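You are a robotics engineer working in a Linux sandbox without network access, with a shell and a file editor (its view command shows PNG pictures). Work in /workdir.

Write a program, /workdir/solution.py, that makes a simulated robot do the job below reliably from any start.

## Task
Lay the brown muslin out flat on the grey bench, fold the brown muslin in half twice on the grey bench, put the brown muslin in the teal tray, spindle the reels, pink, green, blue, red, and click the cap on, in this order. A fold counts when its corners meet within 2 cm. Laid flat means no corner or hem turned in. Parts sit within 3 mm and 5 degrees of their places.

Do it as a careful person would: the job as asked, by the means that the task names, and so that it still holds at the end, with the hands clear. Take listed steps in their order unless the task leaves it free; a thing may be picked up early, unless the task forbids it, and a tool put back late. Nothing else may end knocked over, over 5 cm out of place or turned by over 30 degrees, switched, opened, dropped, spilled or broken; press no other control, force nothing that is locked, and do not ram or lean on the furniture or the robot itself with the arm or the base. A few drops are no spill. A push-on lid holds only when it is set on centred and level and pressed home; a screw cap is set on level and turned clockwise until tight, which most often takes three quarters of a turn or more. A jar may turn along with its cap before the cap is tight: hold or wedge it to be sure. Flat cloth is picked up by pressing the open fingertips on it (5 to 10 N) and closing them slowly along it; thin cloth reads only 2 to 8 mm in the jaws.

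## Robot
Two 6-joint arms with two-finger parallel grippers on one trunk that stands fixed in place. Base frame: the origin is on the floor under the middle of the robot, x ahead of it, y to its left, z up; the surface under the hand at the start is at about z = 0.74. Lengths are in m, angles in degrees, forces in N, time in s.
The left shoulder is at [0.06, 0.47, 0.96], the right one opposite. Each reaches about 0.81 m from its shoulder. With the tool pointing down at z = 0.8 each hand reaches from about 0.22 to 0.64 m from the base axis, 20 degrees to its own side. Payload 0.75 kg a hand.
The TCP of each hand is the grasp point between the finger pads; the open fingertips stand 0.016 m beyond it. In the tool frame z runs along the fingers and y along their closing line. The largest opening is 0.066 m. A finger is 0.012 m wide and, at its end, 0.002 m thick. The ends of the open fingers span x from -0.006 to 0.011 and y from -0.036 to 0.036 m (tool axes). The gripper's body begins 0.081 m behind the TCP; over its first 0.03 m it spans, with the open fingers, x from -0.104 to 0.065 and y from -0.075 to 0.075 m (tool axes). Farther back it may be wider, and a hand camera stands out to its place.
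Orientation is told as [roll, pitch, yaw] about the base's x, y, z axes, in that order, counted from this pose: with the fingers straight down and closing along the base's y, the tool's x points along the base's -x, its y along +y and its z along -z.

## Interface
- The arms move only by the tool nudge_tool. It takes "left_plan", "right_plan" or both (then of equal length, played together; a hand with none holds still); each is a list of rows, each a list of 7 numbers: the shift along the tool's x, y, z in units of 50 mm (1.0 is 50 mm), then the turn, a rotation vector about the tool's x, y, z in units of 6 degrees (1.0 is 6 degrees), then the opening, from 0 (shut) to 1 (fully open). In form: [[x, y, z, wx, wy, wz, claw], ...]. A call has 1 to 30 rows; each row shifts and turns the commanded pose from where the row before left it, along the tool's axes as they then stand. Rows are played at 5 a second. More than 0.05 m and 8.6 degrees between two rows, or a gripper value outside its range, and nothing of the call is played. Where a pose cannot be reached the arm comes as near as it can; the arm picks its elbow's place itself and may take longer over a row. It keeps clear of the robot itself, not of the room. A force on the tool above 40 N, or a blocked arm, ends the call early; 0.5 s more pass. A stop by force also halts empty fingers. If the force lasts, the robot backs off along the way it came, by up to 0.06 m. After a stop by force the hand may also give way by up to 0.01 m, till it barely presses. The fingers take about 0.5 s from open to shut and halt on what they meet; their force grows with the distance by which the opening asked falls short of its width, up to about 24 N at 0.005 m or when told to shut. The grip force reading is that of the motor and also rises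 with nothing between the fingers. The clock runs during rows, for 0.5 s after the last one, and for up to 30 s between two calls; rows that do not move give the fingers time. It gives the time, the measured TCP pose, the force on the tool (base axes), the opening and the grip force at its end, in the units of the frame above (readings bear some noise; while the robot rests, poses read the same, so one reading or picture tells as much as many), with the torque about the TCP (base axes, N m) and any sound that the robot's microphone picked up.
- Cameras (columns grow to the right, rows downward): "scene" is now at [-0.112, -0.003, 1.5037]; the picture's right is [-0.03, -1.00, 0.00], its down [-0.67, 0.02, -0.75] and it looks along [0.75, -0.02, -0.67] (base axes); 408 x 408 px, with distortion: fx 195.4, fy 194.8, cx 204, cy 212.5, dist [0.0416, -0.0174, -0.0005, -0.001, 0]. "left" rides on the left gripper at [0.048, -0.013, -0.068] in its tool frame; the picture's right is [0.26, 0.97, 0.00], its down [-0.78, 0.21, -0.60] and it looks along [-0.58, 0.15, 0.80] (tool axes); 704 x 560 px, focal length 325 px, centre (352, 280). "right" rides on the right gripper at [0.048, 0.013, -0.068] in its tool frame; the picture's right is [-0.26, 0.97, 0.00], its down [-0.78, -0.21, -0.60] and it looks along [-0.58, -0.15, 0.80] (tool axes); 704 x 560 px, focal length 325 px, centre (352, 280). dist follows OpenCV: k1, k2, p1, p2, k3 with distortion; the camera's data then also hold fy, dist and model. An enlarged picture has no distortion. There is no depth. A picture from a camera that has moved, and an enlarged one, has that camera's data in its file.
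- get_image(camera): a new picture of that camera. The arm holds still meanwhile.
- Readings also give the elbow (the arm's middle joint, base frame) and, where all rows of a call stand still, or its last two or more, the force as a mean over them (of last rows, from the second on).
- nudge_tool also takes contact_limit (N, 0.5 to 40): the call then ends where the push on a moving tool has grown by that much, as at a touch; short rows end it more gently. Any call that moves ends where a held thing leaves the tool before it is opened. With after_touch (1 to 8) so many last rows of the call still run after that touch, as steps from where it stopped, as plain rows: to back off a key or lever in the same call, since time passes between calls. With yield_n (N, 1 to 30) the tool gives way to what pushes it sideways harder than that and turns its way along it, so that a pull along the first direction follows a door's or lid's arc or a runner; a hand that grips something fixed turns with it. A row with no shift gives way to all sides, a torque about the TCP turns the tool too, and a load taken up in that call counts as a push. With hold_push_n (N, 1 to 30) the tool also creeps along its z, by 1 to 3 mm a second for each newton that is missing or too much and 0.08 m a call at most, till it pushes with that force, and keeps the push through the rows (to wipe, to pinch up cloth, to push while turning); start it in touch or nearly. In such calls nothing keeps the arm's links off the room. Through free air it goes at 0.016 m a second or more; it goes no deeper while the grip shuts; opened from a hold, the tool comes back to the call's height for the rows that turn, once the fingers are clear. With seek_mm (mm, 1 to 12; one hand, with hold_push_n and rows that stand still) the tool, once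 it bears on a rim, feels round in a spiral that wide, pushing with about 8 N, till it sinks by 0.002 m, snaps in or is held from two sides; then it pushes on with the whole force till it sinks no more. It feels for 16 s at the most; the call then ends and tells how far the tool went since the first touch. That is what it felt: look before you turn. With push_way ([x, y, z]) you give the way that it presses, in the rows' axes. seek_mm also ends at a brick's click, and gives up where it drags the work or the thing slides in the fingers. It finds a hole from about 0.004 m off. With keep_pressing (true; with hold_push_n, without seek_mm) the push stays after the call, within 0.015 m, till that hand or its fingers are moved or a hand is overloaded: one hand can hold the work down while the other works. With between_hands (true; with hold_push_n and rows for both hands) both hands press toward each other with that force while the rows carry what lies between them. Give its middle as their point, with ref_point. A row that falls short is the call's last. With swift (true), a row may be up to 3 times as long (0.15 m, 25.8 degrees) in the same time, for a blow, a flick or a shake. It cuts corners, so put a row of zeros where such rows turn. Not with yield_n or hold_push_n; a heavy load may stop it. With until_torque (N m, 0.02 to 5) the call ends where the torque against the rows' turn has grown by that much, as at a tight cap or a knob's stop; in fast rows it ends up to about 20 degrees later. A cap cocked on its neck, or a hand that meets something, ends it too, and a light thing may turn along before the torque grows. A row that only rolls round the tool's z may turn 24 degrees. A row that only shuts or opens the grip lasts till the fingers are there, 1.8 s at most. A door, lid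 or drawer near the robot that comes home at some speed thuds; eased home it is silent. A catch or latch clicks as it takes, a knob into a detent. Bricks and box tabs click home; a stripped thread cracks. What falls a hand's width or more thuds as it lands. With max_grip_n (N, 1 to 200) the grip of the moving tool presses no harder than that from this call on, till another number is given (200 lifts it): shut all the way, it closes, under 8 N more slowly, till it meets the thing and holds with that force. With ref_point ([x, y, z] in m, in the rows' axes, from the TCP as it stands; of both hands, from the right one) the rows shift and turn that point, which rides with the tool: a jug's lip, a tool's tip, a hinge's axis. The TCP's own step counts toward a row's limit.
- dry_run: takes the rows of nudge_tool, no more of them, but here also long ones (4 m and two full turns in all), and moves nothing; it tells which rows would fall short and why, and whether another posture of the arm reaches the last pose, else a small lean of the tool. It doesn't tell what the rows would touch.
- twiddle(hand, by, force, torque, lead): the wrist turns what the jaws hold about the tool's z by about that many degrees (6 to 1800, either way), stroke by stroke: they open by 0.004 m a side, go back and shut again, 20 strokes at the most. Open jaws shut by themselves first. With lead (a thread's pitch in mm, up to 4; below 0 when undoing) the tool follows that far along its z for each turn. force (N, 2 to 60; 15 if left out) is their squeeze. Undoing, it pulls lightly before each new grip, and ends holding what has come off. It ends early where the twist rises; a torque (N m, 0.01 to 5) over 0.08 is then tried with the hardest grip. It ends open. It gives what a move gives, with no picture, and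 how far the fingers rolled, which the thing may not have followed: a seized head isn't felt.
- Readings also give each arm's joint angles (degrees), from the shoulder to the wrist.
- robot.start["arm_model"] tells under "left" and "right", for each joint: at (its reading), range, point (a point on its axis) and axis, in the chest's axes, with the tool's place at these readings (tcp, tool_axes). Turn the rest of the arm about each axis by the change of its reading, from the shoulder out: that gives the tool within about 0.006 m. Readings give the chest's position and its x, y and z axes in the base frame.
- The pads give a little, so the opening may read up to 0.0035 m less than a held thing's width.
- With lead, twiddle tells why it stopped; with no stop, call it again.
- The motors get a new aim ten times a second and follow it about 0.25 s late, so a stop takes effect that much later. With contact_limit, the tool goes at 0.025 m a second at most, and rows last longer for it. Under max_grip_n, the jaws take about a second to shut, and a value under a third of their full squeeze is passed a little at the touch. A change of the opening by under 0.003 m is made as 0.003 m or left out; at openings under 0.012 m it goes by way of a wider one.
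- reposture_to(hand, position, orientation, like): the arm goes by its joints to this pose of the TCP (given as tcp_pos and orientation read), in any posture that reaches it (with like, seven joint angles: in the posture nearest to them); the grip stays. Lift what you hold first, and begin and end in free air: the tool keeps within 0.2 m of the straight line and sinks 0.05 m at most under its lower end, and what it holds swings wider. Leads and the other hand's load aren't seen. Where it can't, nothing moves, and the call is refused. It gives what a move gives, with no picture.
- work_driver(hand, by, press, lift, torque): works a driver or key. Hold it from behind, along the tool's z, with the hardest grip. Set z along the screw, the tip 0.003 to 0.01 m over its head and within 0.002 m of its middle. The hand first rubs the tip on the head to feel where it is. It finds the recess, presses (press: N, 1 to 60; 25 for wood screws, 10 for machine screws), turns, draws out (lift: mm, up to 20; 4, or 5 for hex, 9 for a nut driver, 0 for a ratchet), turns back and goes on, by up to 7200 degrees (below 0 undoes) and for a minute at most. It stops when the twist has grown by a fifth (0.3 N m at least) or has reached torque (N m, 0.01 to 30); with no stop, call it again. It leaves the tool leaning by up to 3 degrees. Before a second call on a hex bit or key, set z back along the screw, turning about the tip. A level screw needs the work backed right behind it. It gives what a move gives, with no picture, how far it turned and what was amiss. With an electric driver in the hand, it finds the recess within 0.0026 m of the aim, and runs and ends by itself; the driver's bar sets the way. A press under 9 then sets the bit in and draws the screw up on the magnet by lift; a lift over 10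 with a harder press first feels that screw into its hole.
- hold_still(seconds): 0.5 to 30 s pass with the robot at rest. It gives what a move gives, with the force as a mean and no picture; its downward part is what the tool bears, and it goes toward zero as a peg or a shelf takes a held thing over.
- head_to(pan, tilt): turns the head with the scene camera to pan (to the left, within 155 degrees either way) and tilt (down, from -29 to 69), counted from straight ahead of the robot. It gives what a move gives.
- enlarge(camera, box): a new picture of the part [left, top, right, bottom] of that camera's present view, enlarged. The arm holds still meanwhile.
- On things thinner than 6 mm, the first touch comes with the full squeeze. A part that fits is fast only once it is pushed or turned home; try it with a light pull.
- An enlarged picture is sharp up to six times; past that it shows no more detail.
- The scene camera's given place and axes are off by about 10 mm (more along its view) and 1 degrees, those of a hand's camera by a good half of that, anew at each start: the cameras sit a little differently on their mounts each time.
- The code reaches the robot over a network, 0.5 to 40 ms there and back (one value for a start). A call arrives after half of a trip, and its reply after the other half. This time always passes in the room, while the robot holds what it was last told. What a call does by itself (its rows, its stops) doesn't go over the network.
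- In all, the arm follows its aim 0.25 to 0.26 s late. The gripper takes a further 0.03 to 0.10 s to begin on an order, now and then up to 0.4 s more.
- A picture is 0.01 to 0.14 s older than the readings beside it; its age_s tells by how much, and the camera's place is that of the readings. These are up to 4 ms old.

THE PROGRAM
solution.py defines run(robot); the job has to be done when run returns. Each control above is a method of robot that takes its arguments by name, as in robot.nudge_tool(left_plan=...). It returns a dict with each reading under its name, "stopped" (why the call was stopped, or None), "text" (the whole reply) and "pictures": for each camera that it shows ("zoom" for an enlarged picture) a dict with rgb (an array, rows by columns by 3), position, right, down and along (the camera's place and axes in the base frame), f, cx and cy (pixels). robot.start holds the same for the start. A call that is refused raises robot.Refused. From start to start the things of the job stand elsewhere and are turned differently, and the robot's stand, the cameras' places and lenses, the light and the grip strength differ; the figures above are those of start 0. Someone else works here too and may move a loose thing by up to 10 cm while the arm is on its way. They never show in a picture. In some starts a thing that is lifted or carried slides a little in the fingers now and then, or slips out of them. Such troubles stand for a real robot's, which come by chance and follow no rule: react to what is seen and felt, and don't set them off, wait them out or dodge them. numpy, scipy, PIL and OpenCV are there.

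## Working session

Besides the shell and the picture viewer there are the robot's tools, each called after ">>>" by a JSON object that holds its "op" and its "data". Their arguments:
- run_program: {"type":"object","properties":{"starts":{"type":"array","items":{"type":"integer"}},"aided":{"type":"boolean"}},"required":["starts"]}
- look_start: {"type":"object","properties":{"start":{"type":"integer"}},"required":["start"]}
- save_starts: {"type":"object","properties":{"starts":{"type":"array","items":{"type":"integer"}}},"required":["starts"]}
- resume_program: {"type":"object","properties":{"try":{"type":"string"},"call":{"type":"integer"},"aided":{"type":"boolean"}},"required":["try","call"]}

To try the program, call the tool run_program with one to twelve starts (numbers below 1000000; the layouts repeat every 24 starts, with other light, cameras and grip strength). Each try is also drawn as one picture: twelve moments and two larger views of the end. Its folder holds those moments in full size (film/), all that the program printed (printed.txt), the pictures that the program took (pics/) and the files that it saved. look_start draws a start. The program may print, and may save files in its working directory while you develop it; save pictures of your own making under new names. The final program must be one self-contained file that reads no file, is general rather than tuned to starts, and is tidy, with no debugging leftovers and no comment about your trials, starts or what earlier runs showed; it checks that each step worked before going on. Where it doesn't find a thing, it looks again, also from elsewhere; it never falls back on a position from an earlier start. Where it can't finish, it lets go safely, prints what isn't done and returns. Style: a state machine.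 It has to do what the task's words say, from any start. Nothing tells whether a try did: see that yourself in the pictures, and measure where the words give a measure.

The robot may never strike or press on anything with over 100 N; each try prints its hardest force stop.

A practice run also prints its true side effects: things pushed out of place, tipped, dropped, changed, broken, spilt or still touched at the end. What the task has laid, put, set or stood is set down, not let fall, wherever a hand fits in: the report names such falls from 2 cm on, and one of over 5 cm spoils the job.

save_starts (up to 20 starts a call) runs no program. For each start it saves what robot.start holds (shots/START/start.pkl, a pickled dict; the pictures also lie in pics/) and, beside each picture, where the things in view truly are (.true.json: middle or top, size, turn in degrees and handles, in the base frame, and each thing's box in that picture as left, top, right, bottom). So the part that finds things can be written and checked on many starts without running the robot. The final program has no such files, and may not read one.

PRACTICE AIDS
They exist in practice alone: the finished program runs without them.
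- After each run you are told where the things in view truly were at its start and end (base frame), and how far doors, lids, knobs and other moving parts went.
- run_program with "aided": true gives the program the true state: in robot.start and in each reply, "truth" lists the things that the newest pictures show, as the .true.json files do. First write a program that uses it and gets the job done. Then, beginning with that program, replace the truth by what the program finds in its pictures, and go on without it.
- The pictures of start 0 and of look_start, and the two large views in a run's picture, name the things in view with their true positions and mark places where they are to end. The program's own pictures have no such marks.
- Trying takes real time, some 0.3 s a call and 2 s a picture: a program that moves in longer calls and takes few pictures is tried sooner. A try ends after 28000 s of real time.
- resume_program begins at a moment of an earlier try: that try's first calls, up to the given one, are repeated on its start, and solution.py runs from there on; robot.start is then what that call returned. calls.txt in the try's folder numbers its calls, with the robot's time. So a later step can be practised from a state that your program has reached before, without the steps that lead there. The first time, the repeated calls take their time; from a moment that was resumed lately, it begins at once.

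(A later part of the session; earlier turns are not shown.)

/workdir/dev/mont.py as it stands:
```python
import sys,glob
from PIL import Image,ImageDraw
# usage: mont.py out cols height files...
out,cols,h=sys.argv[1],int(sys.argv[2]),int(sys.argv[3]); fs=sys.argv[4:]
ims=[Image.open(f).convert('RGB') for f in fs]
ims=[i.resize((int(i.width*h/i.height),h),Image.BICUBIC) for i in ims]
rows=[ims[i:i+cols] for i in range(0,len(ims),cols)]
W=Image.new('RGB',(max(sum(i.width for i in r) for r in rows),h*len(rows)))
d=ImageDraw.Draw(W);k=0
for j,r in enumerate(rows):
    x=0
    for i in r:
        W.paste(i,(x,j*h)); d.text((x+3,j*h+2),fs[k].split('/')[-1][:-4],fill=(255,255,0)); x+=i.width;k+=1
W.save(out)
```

```bash
cd /workdir; cat src/d_calibration.py dev/t_cal.py dev/debug.py build.py; cat /tmp/calo.py
```

```text
# ---------------------------------------------------------------- finding the true poses of arms and cameras

def finger_edges(opening, count):
    """Points on the outline of both fingers in the tool frame, and the outline's directions there."""
    points, tangents = [], []
    for side in (1, -1):
        for (a, b), (first, last) in zip(FINGER_EDGES, ((0.12, 0.7), (0.3, 0.7), (0.15, 1.0))):
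            line = a + np.linspace(first, last, count)[:, None] * (b - a) + [0, opening / 2, 0]
            points.append(line * [1, side, 1])
            tangents.append(np.tile(unit(b - a) * [1, side, 1], (count, 1)))
    return np.concatenate(points), np.concatenate(tangents)


class Survey:
    """Fits the errors of both arms and all cameras to pictures of the reels, the board and the bench's edges."""

    def __init__(self, rig):
        self.rig = rig
        self.shots = []
        self.fingers = {}
        self.holes = {}
        self.board = None       # x, y, yaw
        self.bench = None       # front, right and left edge as distances from the origin, and yaw

    def add(self, camera, view):
        shot = {"camera": camera, "view": view, "hidden": None, "holes": {}}
        if camera != "scene":
            shot["pose"] = read_pose(self.rig.reading, camera)
            shot["joints"] = self.rig.arms[camera].joints(*shot["pose"])[:2]
        hsv = hsv_of(view.rgb, bench_grey(view))
        for name in REEL_RADIUS:
            pixel = find_reel_hole(view, hsv, name, self.holes.get(name), 0.09)
            if pixel is not None:
                shot["holes"][name] = pixel
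                self.holes.setdefault(name, view.on_level(pixel, BOARD_Z + REEL_HEIGHT))
        self.shots.append(shot)

    def measure_fingers(self, hand):
        """The fingers are what stays dark in all pictures of a hand; their outline shows how the camera sits."""
        arm, shots = self.rig.arms[hand], [s for s in self.shots if s["camera"] == hand]
        rgb = np.sort([s["view"].rgb for s in shots], 0)[-2]
        grey = rgb.mean(2)
        dark = opened((grey < 0.5 * np.percentile(grey, 75)).astype(np.uint8), 1)
        for shot in shots:
            shot["hidden"] = cv2.dilate(dark, disc(3))
        view = shots[0]["view"].moved(*arm.mount)
        view.rgb = rgb
        points, tangents = finger_edges(self.rig.opening(hand), 8)
        tips = []
        for side, (mask, _, _) in zip((-1, 1), sorted(blobs(dark)[:2], key=lambda blob: blob[2][0])):
            edge = outline(mask)
            tips.append(edge[np.argmin(edge @ [0.5 * side, 1.0])])
        corners = (FINGER_EDGES[1, 0] + [0, self.rig.opening(hand) / 2, 0]) * [[1, -1, 1], [1, 1, 1]]
        spread = arm.ERROR_SPREAD[11:]

        def mounted(x):
            return view.moved(*arm.camera_mount(np.r_[np.zeros(11), x]))

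        x = least_squares(lambda x: np.r_[(mounted(x).project(corners) - tips).ravel(), x / spread],
                          np.zeros(6), x_scale=spread).x
        for reach in (8, 4, 2):
            pixels, normals, found = find_edges(mounted(x), points, tangents, reach)
            x = least_squares(lambda x: np.r_[np.sum((mounted(x).project(points) - pixels) * normals, 1)[found] / 0.4,
                                              x / spread], x, x_scale=spread, loss="soft_l1").x
        arm.errors[11:] = x
        self.fingers[hand] = view, points[found], pixels[found], normals[found]

    def guess_board_and_bench(self, view):
        chart = Chart((0.15, -0.75), (0.95, 0.85), 0.004)
        hsv = chart.draw(view, hsv_of(view.rgb, bench_grey(view)), BOARD_Z)
        board = (colour_mask(hsv, "board") & (hsv[..., 2] < 0.9)).astype(np.float32)
        score = board - 1.5 * ((hsv[..., 2] > 0.88) & (hsv[..., 1] < 0.1))
        middle, best = np.mean([p[:2] for p in self.holes.values()], 0), (-np.inf, None)
        near = np.linalg.norm(chart.points(0.0)[..., :2] - middle, axis=-1) < 0.2
        for yaw in np.arange(-90, 90, 3.0):
            inside, around = (cv2.fillPoly(np.zeros((111, 111), np.float32), [np.round(
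                rectangle((55, 55), (BOARD_SIZE + grow) / chart.cell, yaw)).astype(np.int32)], 1) for grow in (0, 0.03))
            fit = np.where(near, cv2.filter2D(score.astype(np.float32), -1, 2 * inside - around), -np.inf)
            if fit.max() > best[0]:
                best = fit.max(), np.r_[chart.to_bench(np.unravel_index(fit.argmax(), fit.shape)[::-1]), yaw]
        self.board = best[1]

    def board_edges(self, board):
        return polygon_edges(rectangle(board[:2], BOARD_SIZE, board[2]), BOARD_Z, 16)

    @staticmethod
    def bench_edges(bench):
        ahead = toward(bench[2])
        front = bench[0] * ahead + np.linspace(-0.6, 0.6, 49)[:, None] * perp(ahead)
        right = bench[1] * perp(ahead) + np.linspace(0.33, 0.9, 16)[:, None] * ahead
        ways = np.r_[np.tile(perp(ahead), (len(front), 1)), np.tile(ahead, (len(right), 1))]
        return at_height(np.r_[front, right], BENCH_Z), at_height(ways, 0.0)

    def guess_bench(self):
        """The bench ends where its grey ends in the hands' pictures."""
        chart = Chart((0.1, -0.95), (0.9, 0.6), 0.003)
        grey, seen = np.zeros(chart.shape), np.zeros(chart.shape)
        for shot in self.shots:
            if shot["camera"] != "scene":
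                view = shot["view"]
                hsv = hsv_of(view.rgb, bench_grey(view))
                shows = chart.draw(view, 1 - shot["hidden"], BENCH_Z)
                grey += shows * chart.draw(view, ((hsv[..., 1] < 0.13) & (hsv[..., 2] > 0.6)).astype(np.uint8), BENCH_Z)
                seen += shows
        points = chart.points(0.0)[..., :2][seen > 0]
        vote = (grey / np.maximum(seen, 1) - 0.5)[seen > 0]

        def best_edge(way):
            order = np.argsort(-points @ way)
            total = np.cumsum(vote[order])
            return total.max(), points[order[total.argmax()]] @ way

        yaw = max(np.arange(-20, 20.1, 0.5), key=lambda yaw: best_edge(toward(yaw))[0])
        front = best_edge(toward(yaw))[1]
        points, vote = (a[points @ toward(yaw) > front] for a in (points, vote))
        self.bench = np.array([front, best_edge(perp(toward(yaw)))[1], yaw])

    def cameras(self, errors):
        """Places and axes of all shots' cameras, given the errors of the arms and of the scene camera."""
        places, axes = np.zeros((len(self.shots), 3)), np.zeros((len(self.shots), 3, 3))
        for camera, (index, place, pose, points, ways) in self.groups.items():
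            if camera == "scene":
                places[index], axes[index] = place + errors[camera][:3], turn(errors[camera][3:]) @ pose
                continue
            arm = self.rig.arms[camera]
            offset, mount = arm.camera_mount(errors[camera])
            rotation, shift = arm.error_motion(points, ways, errors[camera])
            places[index] = (rotation @ (place + pose @ offset)[..., None])[..., 0] + shift
            axes[index] = rotation @ pose @ mount
        return places, axes

    def group_shots(self):
        self.groups = {}
        for camera in HANDS + ("scene",):
            index = [i for i, s in enumerate(self.shots) if s["camera"] == camera]
            shots = [self.shots[i] for i in index]
            if camera == "scene":
                self.groups[camera] = (index, np.array([s["view"].place for s in shots]),
                                       np.array([s["view"].axes for s in shots]), None, None)
            else:
                self.groups[camera] = (index, *(np.array([s[key][k] for s in shots])
                                                for key in ("pose", "joints") for k in (0, 1)))

    def landmarks(self, holes, board, bench, edges):
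        return np.concatenate([holes, self.board_edges(board)[0], self.bench_edges(bench)[0]]) if edges else holes

    def adjust(self, reach):
        """One round of the fit; with a reach (pixels) the edges of board and bench count too."""
        names, rig = list(self.holes), self.rig
        index, mark, pixel, normal = [], [], [], []
        for i, shot in enumerate(self.shots):
            for (name, uv), way in itertools.product(shot["holes"].items(), np.eye(2)):
                index.append(i), mark.append(names.index(name)), pixel.append(uv), normal.append(1.5 * way)
            if reach:
                points, tangents = (np.concatenate(pair) for pair in
                                    zip(self.board_edges(self.board), self.bench_edges(self.bench)))
                uv, across, found = find_edges(shot["view"], points, tangents, reach, shot["hidden"])
                if shot["camera"] == "scene":
                    found &= np.abs(tangents[:, 0]) + (points[:, 2] > BENCH_Z) > 0.5
                index += [i] * found.sum()
                mark += list(len(names) + np.nonzero(found)[0])
                pixel += list(uv[found])
                normal += list(across[found])
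        index, mark, pixel, normal = map(np.array, (index, mark, pixel, normal))
        focal, centre = (np.array([getattr(s["view"], key) for s in self.shots])[index] for key in ("focal", "centre"))
        parts = [rig.arms["left"].errors, rig.arms["right"].errors, rig.scene_error,
                 np.ravel([self.holes[n] for n in names]), self.board, self.bench]
        cuts = np.cumsum([len(p) for p in parts])[:-1]
        start = np.concatenate(parts)
        spread = np.r_[Arm.ERROR_SPREAD, Arm.ERROR_SPREAD, [0.012] * 3, np.radians([1.2] * 3),
                       [0.1, 0.1, 0.003] * len(names), 0.1, 0.1, 20, 0.1, 0.1, 20]
        prior = np.where(np.arange(len(start)) < cuts[2], 0.0, start)
        prior[cuts[2] + 2:cuts[3]:3] = BOARD_Z + REEL_HEIGHT - 0.002
        scale = max(0.4, reach / 6) if reach else 2.0

        def residuals(x):
            left, right, scene, holes, board, bench = np.split(x, cuts)
            errors = {"left": left, "right": right, "scene": scene}
            places, axes = self.cameras(errors)
            marks = self.landmarks(holes.reshape(-1, 3), board, bench, reach)
            local = np.einsum("ni,nij->nj", marks[mark] - places[index], axes[index])
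            misses = [np.sum((local[:, :2] / local[:, 2:] * focal + centre - pixel) * normal, 1) / scale]
            for hand, (view, points, uv, across) in self.fingers.items():
                mounted = view.moved(*rig.arms[hand].camera_mount(errors[hand]))
                misses.append(np.sum((mounted.project(points) - uv) * across, 1) / 0.5)
            misses = np.concatenate(misses)
            return np.r_[np.sign(misses) * np.sqrt(np.log1p(misses ** 2)), (x - prior) / spread]

        fit = least_squares(residuals, start, x_scale=spread, max_nfev=8 if reach else 40)
        left, right, rig.scene_error, holes, self.board, self.bench = np.split(fit.x, cuts)
        rig.arms["left"].errors, rig.arms["right"].errors = left, right
        self.holes = dict(zip(names, holes.reshape(-1, 3)))
        close = np.abs(fit.fun[:len(index)]) < 1.2
        cameras = np.array([s["camera"] for s in self.shots])[index]
        return fit.x, {camera: (int(close[cameras == camera].sum()), float(close[cameras == camera].mean()))
                       for camera in set(cameras)}

    def solve(self):
        """Fit everything; tells for each camera how many measurements agree, and what share."""
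        for hand in HANDS:
            self.measure_fingers(hand)
        self.group_shots()
        self.board, self.bench = np.zeros(3), np.zeros(3)
        for reach in (0, 10, 6, 3, 2):
            _, agreement = self.adjust(reach)
            errors = {h: self.rig.arms[h].errors for h in HANDS} | {"scene": self.rig.scene_error}
            for shot, place, axes in zip(self.shots, *self.cameras(errors)):
                shot["view"] = shot["view"].moved(place, axes)
            if not reach:
                self.guess_board_and_bench(self.shots[0]["view"])
                self.guess_bench()
        return agreement
PARK={h:(np.array([0.27,0.5*SIDE[h],1.1]),pointing(0,10)) for h in HANDS}
def survey(rig):
    rig.call('head_to',pan=0,tilt=48)
    rig.move(PARK,opening={h:FULL_OPENING for h in HANDS})
    rig.scene=View(rig.call('get_image',camera='scene')['pictures']['scene'])
    s=Survey(rig)
    s.add('scene',rig.scene_view(at_height([[0.25,-0.55],[0.25,0.3],[0.9,0]],BENCH_Z)))
    mid=np.mean(list(s.holes.values()),0)
    s.add('scene',rig.scene_view(mid+[0.04,0,0],0.2))
    plan={'right':[(-0.10,-0.06,0.25,10,12),(0.02,-0.08,0.22,55,8),(-0.03,0.0,0.17,-10,0),(-0.07,0.13,0.2,-50,5),(0.06,0.16,0.17,-70,5),(0.0,0.25,0.2,-75,5),(-0.1,0.05,0.3,0,20),(0.1,-0.02,0.2,100,0)],
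          'left':[(-0.05,0.48,0.25,-70,20),(0.12,0.42,0.18,-100,10),(-0.08,0.3,0.15,-55,15),(0.0,0.22,0.22,-80,10),(0.1,0.3,0.25,-110,10),(-0.1,0.17,0.18,-35,10),(-0.02,0.36,0.33,-60,25)]}
    for h in ('right','left'):
        for dx,dy,dz,yaw,lean in plan[h]:
            p=mid+[dx,dy,dz]; R=rig.arms[h].leaned_to_reach(p,pointing(yaw,lean))
            if R is None: log('unreachable',h,p); continue
            rig.move({h:(p,R)}); s.add(h,rig.look(h))
        rig.move({h:PARK[h]})
    return s
def run(robot):
    rig=Rig(robot); s=survey(rig)
    rig.robot=None; rig.reading.pop('pictures',None)
    import types
    pickle.dump(dict(start=robot.start,reading=rig.reading,shots=[dict(x,view=x['view'].__dict__) for x in s.shots],holes=s.holes,truth=TRUTH),open('survey.pkl','wb'))
import time, pickle, traceback, os
_LOG=[None]
def log(*a):
    if _LOG[0] is None: _LOG[0]=open('log.txt','a')
    print(*a,file=_LOG[0],flush=True)
def f3(v,n=3): return np.round(np.asarray(v,float),n).tolist()
TRUTH={}
_call=Rig.call
def _logged(self,control,**k):
    r=_call(self,control,**k); self.ncall=getattr(self,'ncall',0)+1
    for t in r.get('truth') or []: TRUTH[t['name']]=t
    if r.get('stopped'): log('   STOP',self.ncall,r['stopped'][:150])
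    return r
Rig.call=_logged
def st(rig,h): return f"[{rig.ncall} t{rig.reading['time_s']}] {h} tip{f3(rig.tip(h),4)} lean{angle_between(rig.pose(h)[1][:,2],-UP):.0f} F{f3(rig.force(h),1)} w{rig.opening(h)}"
import glob,sys
parts=[f for f in sorted(glob.glob('/workdir/src/[a-y]_*.py'))]
code=''.join(open(f).read() for f in parts)
if len(sys.argv)>1:
    code+='\n\n'+open('/workdir/dev/debug.py').read()+'\n\n'+open(sys.argv[1]).read()
open('/workdir/solution.py','w').write(code)
open('/workdir/dev/lib.py','w').write(''.join(open(f).read() for f in parts))
import sys,pickle,time,types; sys.path.insert(0,'/workdir/dev')
from lib import *
def f3(v,n=3): return np.round(np.asarray(v,float),n).tolist()
for run in sys.argv[1:]:
    d=pickle.load(open(run+'/survey.pkl','rb')); rig=Rig(types.SimpleNamespace(start=d['start'])); rig.reading=d['reading']
    s=Survey(rig); s.holes=d['holes']
    for x in d['shots']:
        v=View.__new__(View); v.__dict__=x['view']; x['view']=v; s.shots.append(x)
    t=time.process_time(); ag=s.solve(); T=d['truth']
    print(run,'cpu %.1f'%(time.process_time()-t),''.join(str(len(x['holes'])) for x in s.shots),{k:(v[0],round(v[1],2)) for k,v in ag.items()})
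    B=np.array(T['small project board']['centre']); off=np.r_[s.board[:2]-B[:2],0]
    print('  board',f3(off*1000,1),f3(s.board[2],2),'bench',f3(s.bench),'holes',[f3((s.holes[n]-off-T[n+' lace reel']['centre']-UP*0.011)*1000,1) for n in s.holes if T[n+' lace reel']['tilt']==0])
    for h in HANDS:
        e=rig.arms[h].errors; print('  ',h,f3(np.degrees(e[:6]),2),f3(e[6:9]*1000,1),f3(np.degrees(e[9:11]),2),f3(e[11:14]*1000,1),f3(np.degrees(e[14:]),2))
    print('   scene',f3(rig.scene_error[:3]*1000,1),f3(np.degrees(rig.scene_error[3:]),2))
    for i,x in enumerate(s.shots):
        v=x['view']; im=v.rgb.copy(); P=s.landmarks(np.array(list(s.holes.values())),s.board,s.bench,True)
        for u in v.project(P[v.sees(P)]): cv2.circle(im,(int(round(u[0])),int(round(u[1]))),2,(0,255,0),-1)
        for u in x['holes'].values(): cv2.circle(im,(int(round(u[0])),int(round(u[1]))),8,(255,255,0),1)
        cv2.imwrite(f'{run}/fit{i:02d}.png',im[...,::-1])
```

```bash
cd /workdir; export OMP_NUM_THREADS=1; python build.py dev/t_cal.py; python /tmp/calo.py runs/008_*; python dev/mont.py 5 300 runs/008_start2/fit*.png; ls runs/008_start2
```

```text
runs/008_start12 cpu 3.5 44443423311123222 {np.str_('left'): (429, 0.74), np.str_('right'): (582, 0.94), np.str_('scene'): (141, 0.95)}
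  board [-0.7, -1.6, 0.0] -0.27 bench [0.23, -0.625, -0.213] holes [[-0.1, 0.3, 0.1], [-0.6, 0.3, 0.0]]
   left [1.71, -1.18, -0.3, -2.93, 2.02, 4.49] [0.9, -1.5, -3.7] [-0.08, 0.2] [3.1, 11.7, 4.8] [1.05, 0.45, -0.74]
   right [0.14, -0.11, 0.19, -1.35, -0.04, -4.33] [-1.9, 1.0, -0.2] [-0.08, -0.1] [-0.5, -0.6, 7.3] [0.46, 0.42, 0.34]
   scene [6.2, -1.6, -29.1] [-0.23, 0.39, -0.55]
runs/008_start15 cpu 3.3 34433332310013132 {np.str_('left'): (481, 0.91), np.str_('right'): (501, 0.92), np.str_('scene'): (128, 0.9)}
  board [8.1, -2.4, 0.0] -0.27 bench [0.289, -0.676, -0.218] holes [[-0.4, -0.1, 0.6], [-0.1, 0.0, 0.6]]
   left [0.62, 0.04, -0.33, -2.69, -2.22, -2.18] [1.0, 1.9, -0.7] [-0.02, -0.11] [0.5, 2.0, -4.0] [-0.36, -0.23, 0.91]
   right [-1.18, 0.34, -0.22, 2.7, -1.01, -6.67] [1.8, -2.0, -0.8] [0.17, -0.37] [-4.9, -3.1, 3.8] [0.32, -0.69, 0.59]
   scene [-15.5, 1.0, -6.0] [-0.16, -1.1, 0.22]
runs/008_start2 cpu 3.2 44433423321213223 {np.str_('left'): (274, 0.6), np.str_('right'): (450, 0.91), np.str_('scene'): (132, 0.93)}
  board [11.8, -3.6, 0.0] -0.69 bench [0.574, -0.824, 15.398] holes [[-0.0, 0.3, 0.3], [-0.6, 1.2, -0.1]]
   left [0.15, -0.63, 0.19, 0.45, 0.16, -1.27] [-0.6, 0.6, 7.4] [-0.65, -0.35] [-18.7, 18.8, 35.8] [1.16, -0.41, -0.44]
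   right [-1.46, -0.1, -0.27, 1.64, -1.43, -0.4] [0.7, 0.9, -1.3] [-0.04, 0.05] [-11.0, -5.5, 7.6] [-0.37, 0.26, 0.09]
   scene [-0.2, -8.6, 6.9] [-0.59, 0.33, 0.46]
runs/008_start3 cpu 2.9 23343323431113222 {np.str_('left'): (541, 0.95), np.str_('right'): (562, 0.91), np.str_('scene'): (132, 0.92)}
  board [2.1, -4.6, 0.0] -0.76 bench [0.235, -0.624, -0.699] holes [[0.1, 1.4, 0.6], [-0.2, 0.1, 0.7]]
   left [-1.36, 0.33, 0.09, 2.22, -3.69, 4.07] [-2.8, -0.5, 4.3] [0.25, -0.26] [-4.6, 2.9, 2.7] [-0.05, -0.06, 1.04]
   right [-0.54, -0.32, 0.06, -0.61, 1.23, 0.96] [2.6, 0.3, 1.1] [-0.07, 0.27] [-7.9, -2.5, -0.3] [0.55, 0.94, -0.14]
   scene [2.0, 1.6, -15.1] [0.2, -1.18, -0.55]
runs/008_start4 cpu 2.9 44333422330112043 {np.str_('left'): (317, 0.77), np.str_('right'): (458, 0.92), np.str_('scene'): (136, 0.93)}
  board [2.7, -2.8, 0.0] -0.48 bench [0.285, -0.673, -0.396] holes [[-0.5, -0.6, 0.2], [0.4, 0.1, 0.7], [-0.3, 0.2, 0.3]]
   left [-0.75, -0.41, 0.87, 0.4, -2.96, -6.23] [1.5, -3.0, 7.2] [0.44, -0.08] [-1.7, 3.8, -4.0] [0.08, -0.07, 0.59]
   right [1.81, -0.27, -0.49, -6.7, -0.09, -2.74] [-0.5, 4.3, -1.0] [-0.61, 0.35] [-4.0, -2.6, 5.7] [0.47, -0.14, 0.29]
   scene [-6.1, -7.9, -14.5] [-0.31, -0.24, -0.42]
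runs/008_start7 cpu 3.1 34324432441233342 {np.str_('left'): (483, 0.86), np.str_('right'): (522, 0.85), np.str_('scene'): (125, 0.91)}
  board [1.3, 0.1, 0.0] 0.07 bench [0.281, -0.677, 0.185] holes [[-0.0, -0.4, 0.3], [0.6, 0.0, 0.4]]
   left [0.5, 0.36, 0.96, -0.99, -1.03, -1.39] [0.9, -2.2, 7.2] [-0.09, 0.18] [-3.6, -6.2, 0.3] [0.09, -0.76, 0.14]
   right [0.39, -0.58, 0.17, -1.7, -1.03, -3.86] [-3.0, 2.5, 1.8] [-0.35, 0.49] [4.0, 0.3, -11.9] [-0.46, -0.19, -0.54]
   scene [12.0, -3.4, -16.1] [0.68, -0.3, 0.85]
calls.txt
film
film.png
fit00.png
fit01.png
fit02.png
fit03.png
fit04.png
fit05.png
fit06.png
fit07.png
fit08.png
fit09.png
fit10.png
fit11.png
fit12.png
fit13.png
fit14.png
fit15.png
fit16.png
pics
printed.txt
solution.py
survey.pklTraceback (most recent call last):
  File "/workdir/dev/mont.py", line 4, in <module>
    out,cols,h=sys.argv[1],int(sys.argv[2]),int(sys.argv[3]); fs=sys.argv[4:]
                                            ~~~^^^^^^^^^^^^^
ValueError: invalid literal for int() with base 10: 'runs/008_start2/fit00.png'
```

View /workdir/view/a.png

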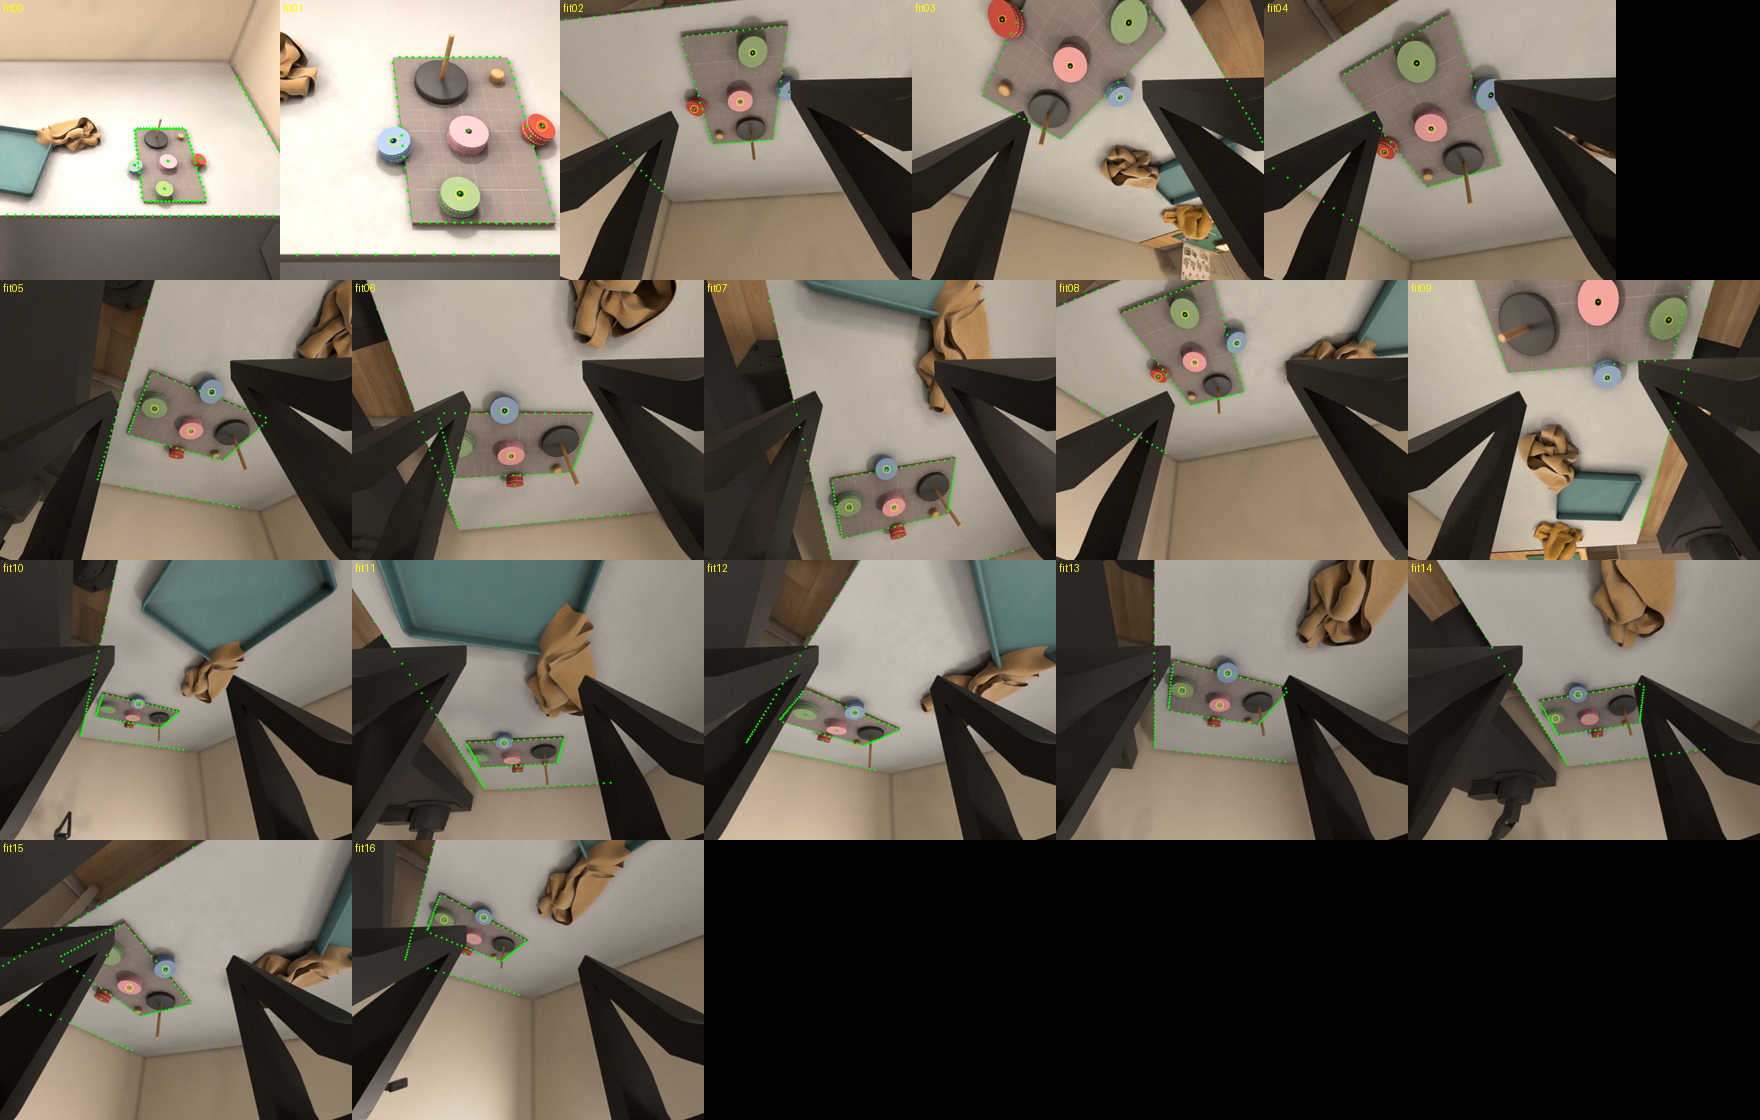

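```bash
cd /workdir; cat dev/mont.py; python dev/mont.py a 2 560 runs/008_start3/fit10.png runs/008_start3/fit11.png runs/008_start2/fit10.png runs/008_start2/fit11.png; python - <<'E'
import json,glob
for s in (2,3):
    f=glob.glob(f'/workdir/shots/{s}/pics/*scene.true.json')[0]
    for t in json.load(open(f)):
        if 'tray' in t['name'] or 'muslin' in t['name']: print(t)
E
```

```text
import sys,glob
from PIL import Image,ImageDraw
# usage: mont.py out cols height files...
out,cols,h=sys.argv[1],int(sys.argv[2]),int(sys.argv[3]); fs=sys.argv[4:]
ims=[Image.open(f).convert('RGB') for f in fs]
ims=[i.resize((int(i.width*h/i.height),h),Image.BICUBIC) for i in ims]
rows=[ims[i:i+cols] for i in range(0,len(ims),cols)]
W=Image.new('RGB',(max(sum(i.width for i in r) for r in rows),h*len(rows)))
d=ImageDraw.Draw(W);k=0
for j,r in enumerate(rows):
    x=0
    for i in r:
        W.paste(i,(x,j*h)); d.text((x+3,j*h+2),fs[k].split('/')[-1][:-4],fill=(255,255,0)); x+=i.width;k+=1
W.save(out)Traceback (most recent call last):
    format = EXTENSION[ext]
             ~~~~~~~~~^^^^^
KeyError: ''

The above exception was the direct cause of the following exception:

Traceback (most recent call last):
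  File "/workdir/dev/mont.py", line 14, in <module>
    W.save(out)
    ~~~~~~^^^^^
ValueError: unknown file extension: 
Traceback (most recent call last):
  File "<stdin>", line 5, in <module>
TypeError: string indices must be integers, not 'str'
```

```bash
cd /workdir; cat > m <<'E'
#!/bin/bash
# usage: ./m cols height files...  -> view/a.png
python /workdir/dev/mont.py /workdir/view/a.png "$@"
E
chmod +x m; ./m 2 560 runs/008_start3/fit10.png runs/008_start3/fit11.png runs/008_start2/fit10.png runs/008_start2/fit11.png; head -c 1500 shots/2/pics/*scene.true.json
```

```text
{"time_s": 0.0, "things": [{"name": "brown muslin", "centre": [0.5, 0.065, 0.762], "corners": [[0.452, -0.018, 0.743], [0.488, -0.045, 0.751], [0.588, 0.151, 0.757], [0.511, 0.212, 0.774]], "top_z": 0.807, "own_corners": [[0.459, 0.047, 0.741], [0.488, -0.045, 0.751], [0.482, 0.107, 0.779], [0.511, 0.212, 0.774]], "lies_open": 0.21, "box": [150, 220, 196, 243]}, {"name": "grey bench", "top": [0.63, 0.085, 0.74], "size": [1.4, 0.78], "yaw": -90.0}, {"name": "tray", "top": [0.396, 0.291, 0.745], "size": [0.24, 0.24], "yaw": -95.0}, {"name": "pink lace reel", "centre": [0.44, -0.332, 0.757], "size": [0.056, 0.056, 0.022], "yaw": -127.0, "tilt": 12, "foot_top_z": [0.738, 0.776], "box": [242, 229, 254, 240]}, {"name": "green lace reel", "centre": [0.287, -0.113, 0.757], "size": [0.052, 0.052, 0.022], "yaw": -53.0, "tilt": 15, "foot_top_z": [0.737, 0.777], "box": [208, 257, 218, 269]}, {"name": "blue lace reel", "centre": [0.394, -0.2, 0.76], "size": [0.048, 0.048, 0.022], "yaw": -176.0, "tilt": 0, "foot_top_z": [0.749, 0.771], "box": [222, 237, 231, 248]}, {"name": "red lace reel", "centre": [0.303, -0.245, 0.76], "size": [0.044, 0.044, 0.022], "yaw": 113.0, "tilt": 0, "foot_top_z": [0.749, 0.771], "box":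 [234, 253, 244, 262]}, {"name": "wooden end cap", "centre": [0.625, -0.27, 0.751], "size": [0.022, 0.022, 0.017], "yaw": -59.0, "tilt": 92, "foot_top_z": [0.738, 0.764]}, {"name": "small project board", "centre": [0.42, -0.22, 0.744], "size": [0.19, 0.3, 0.009], "yaw": -90.0, "ti
```

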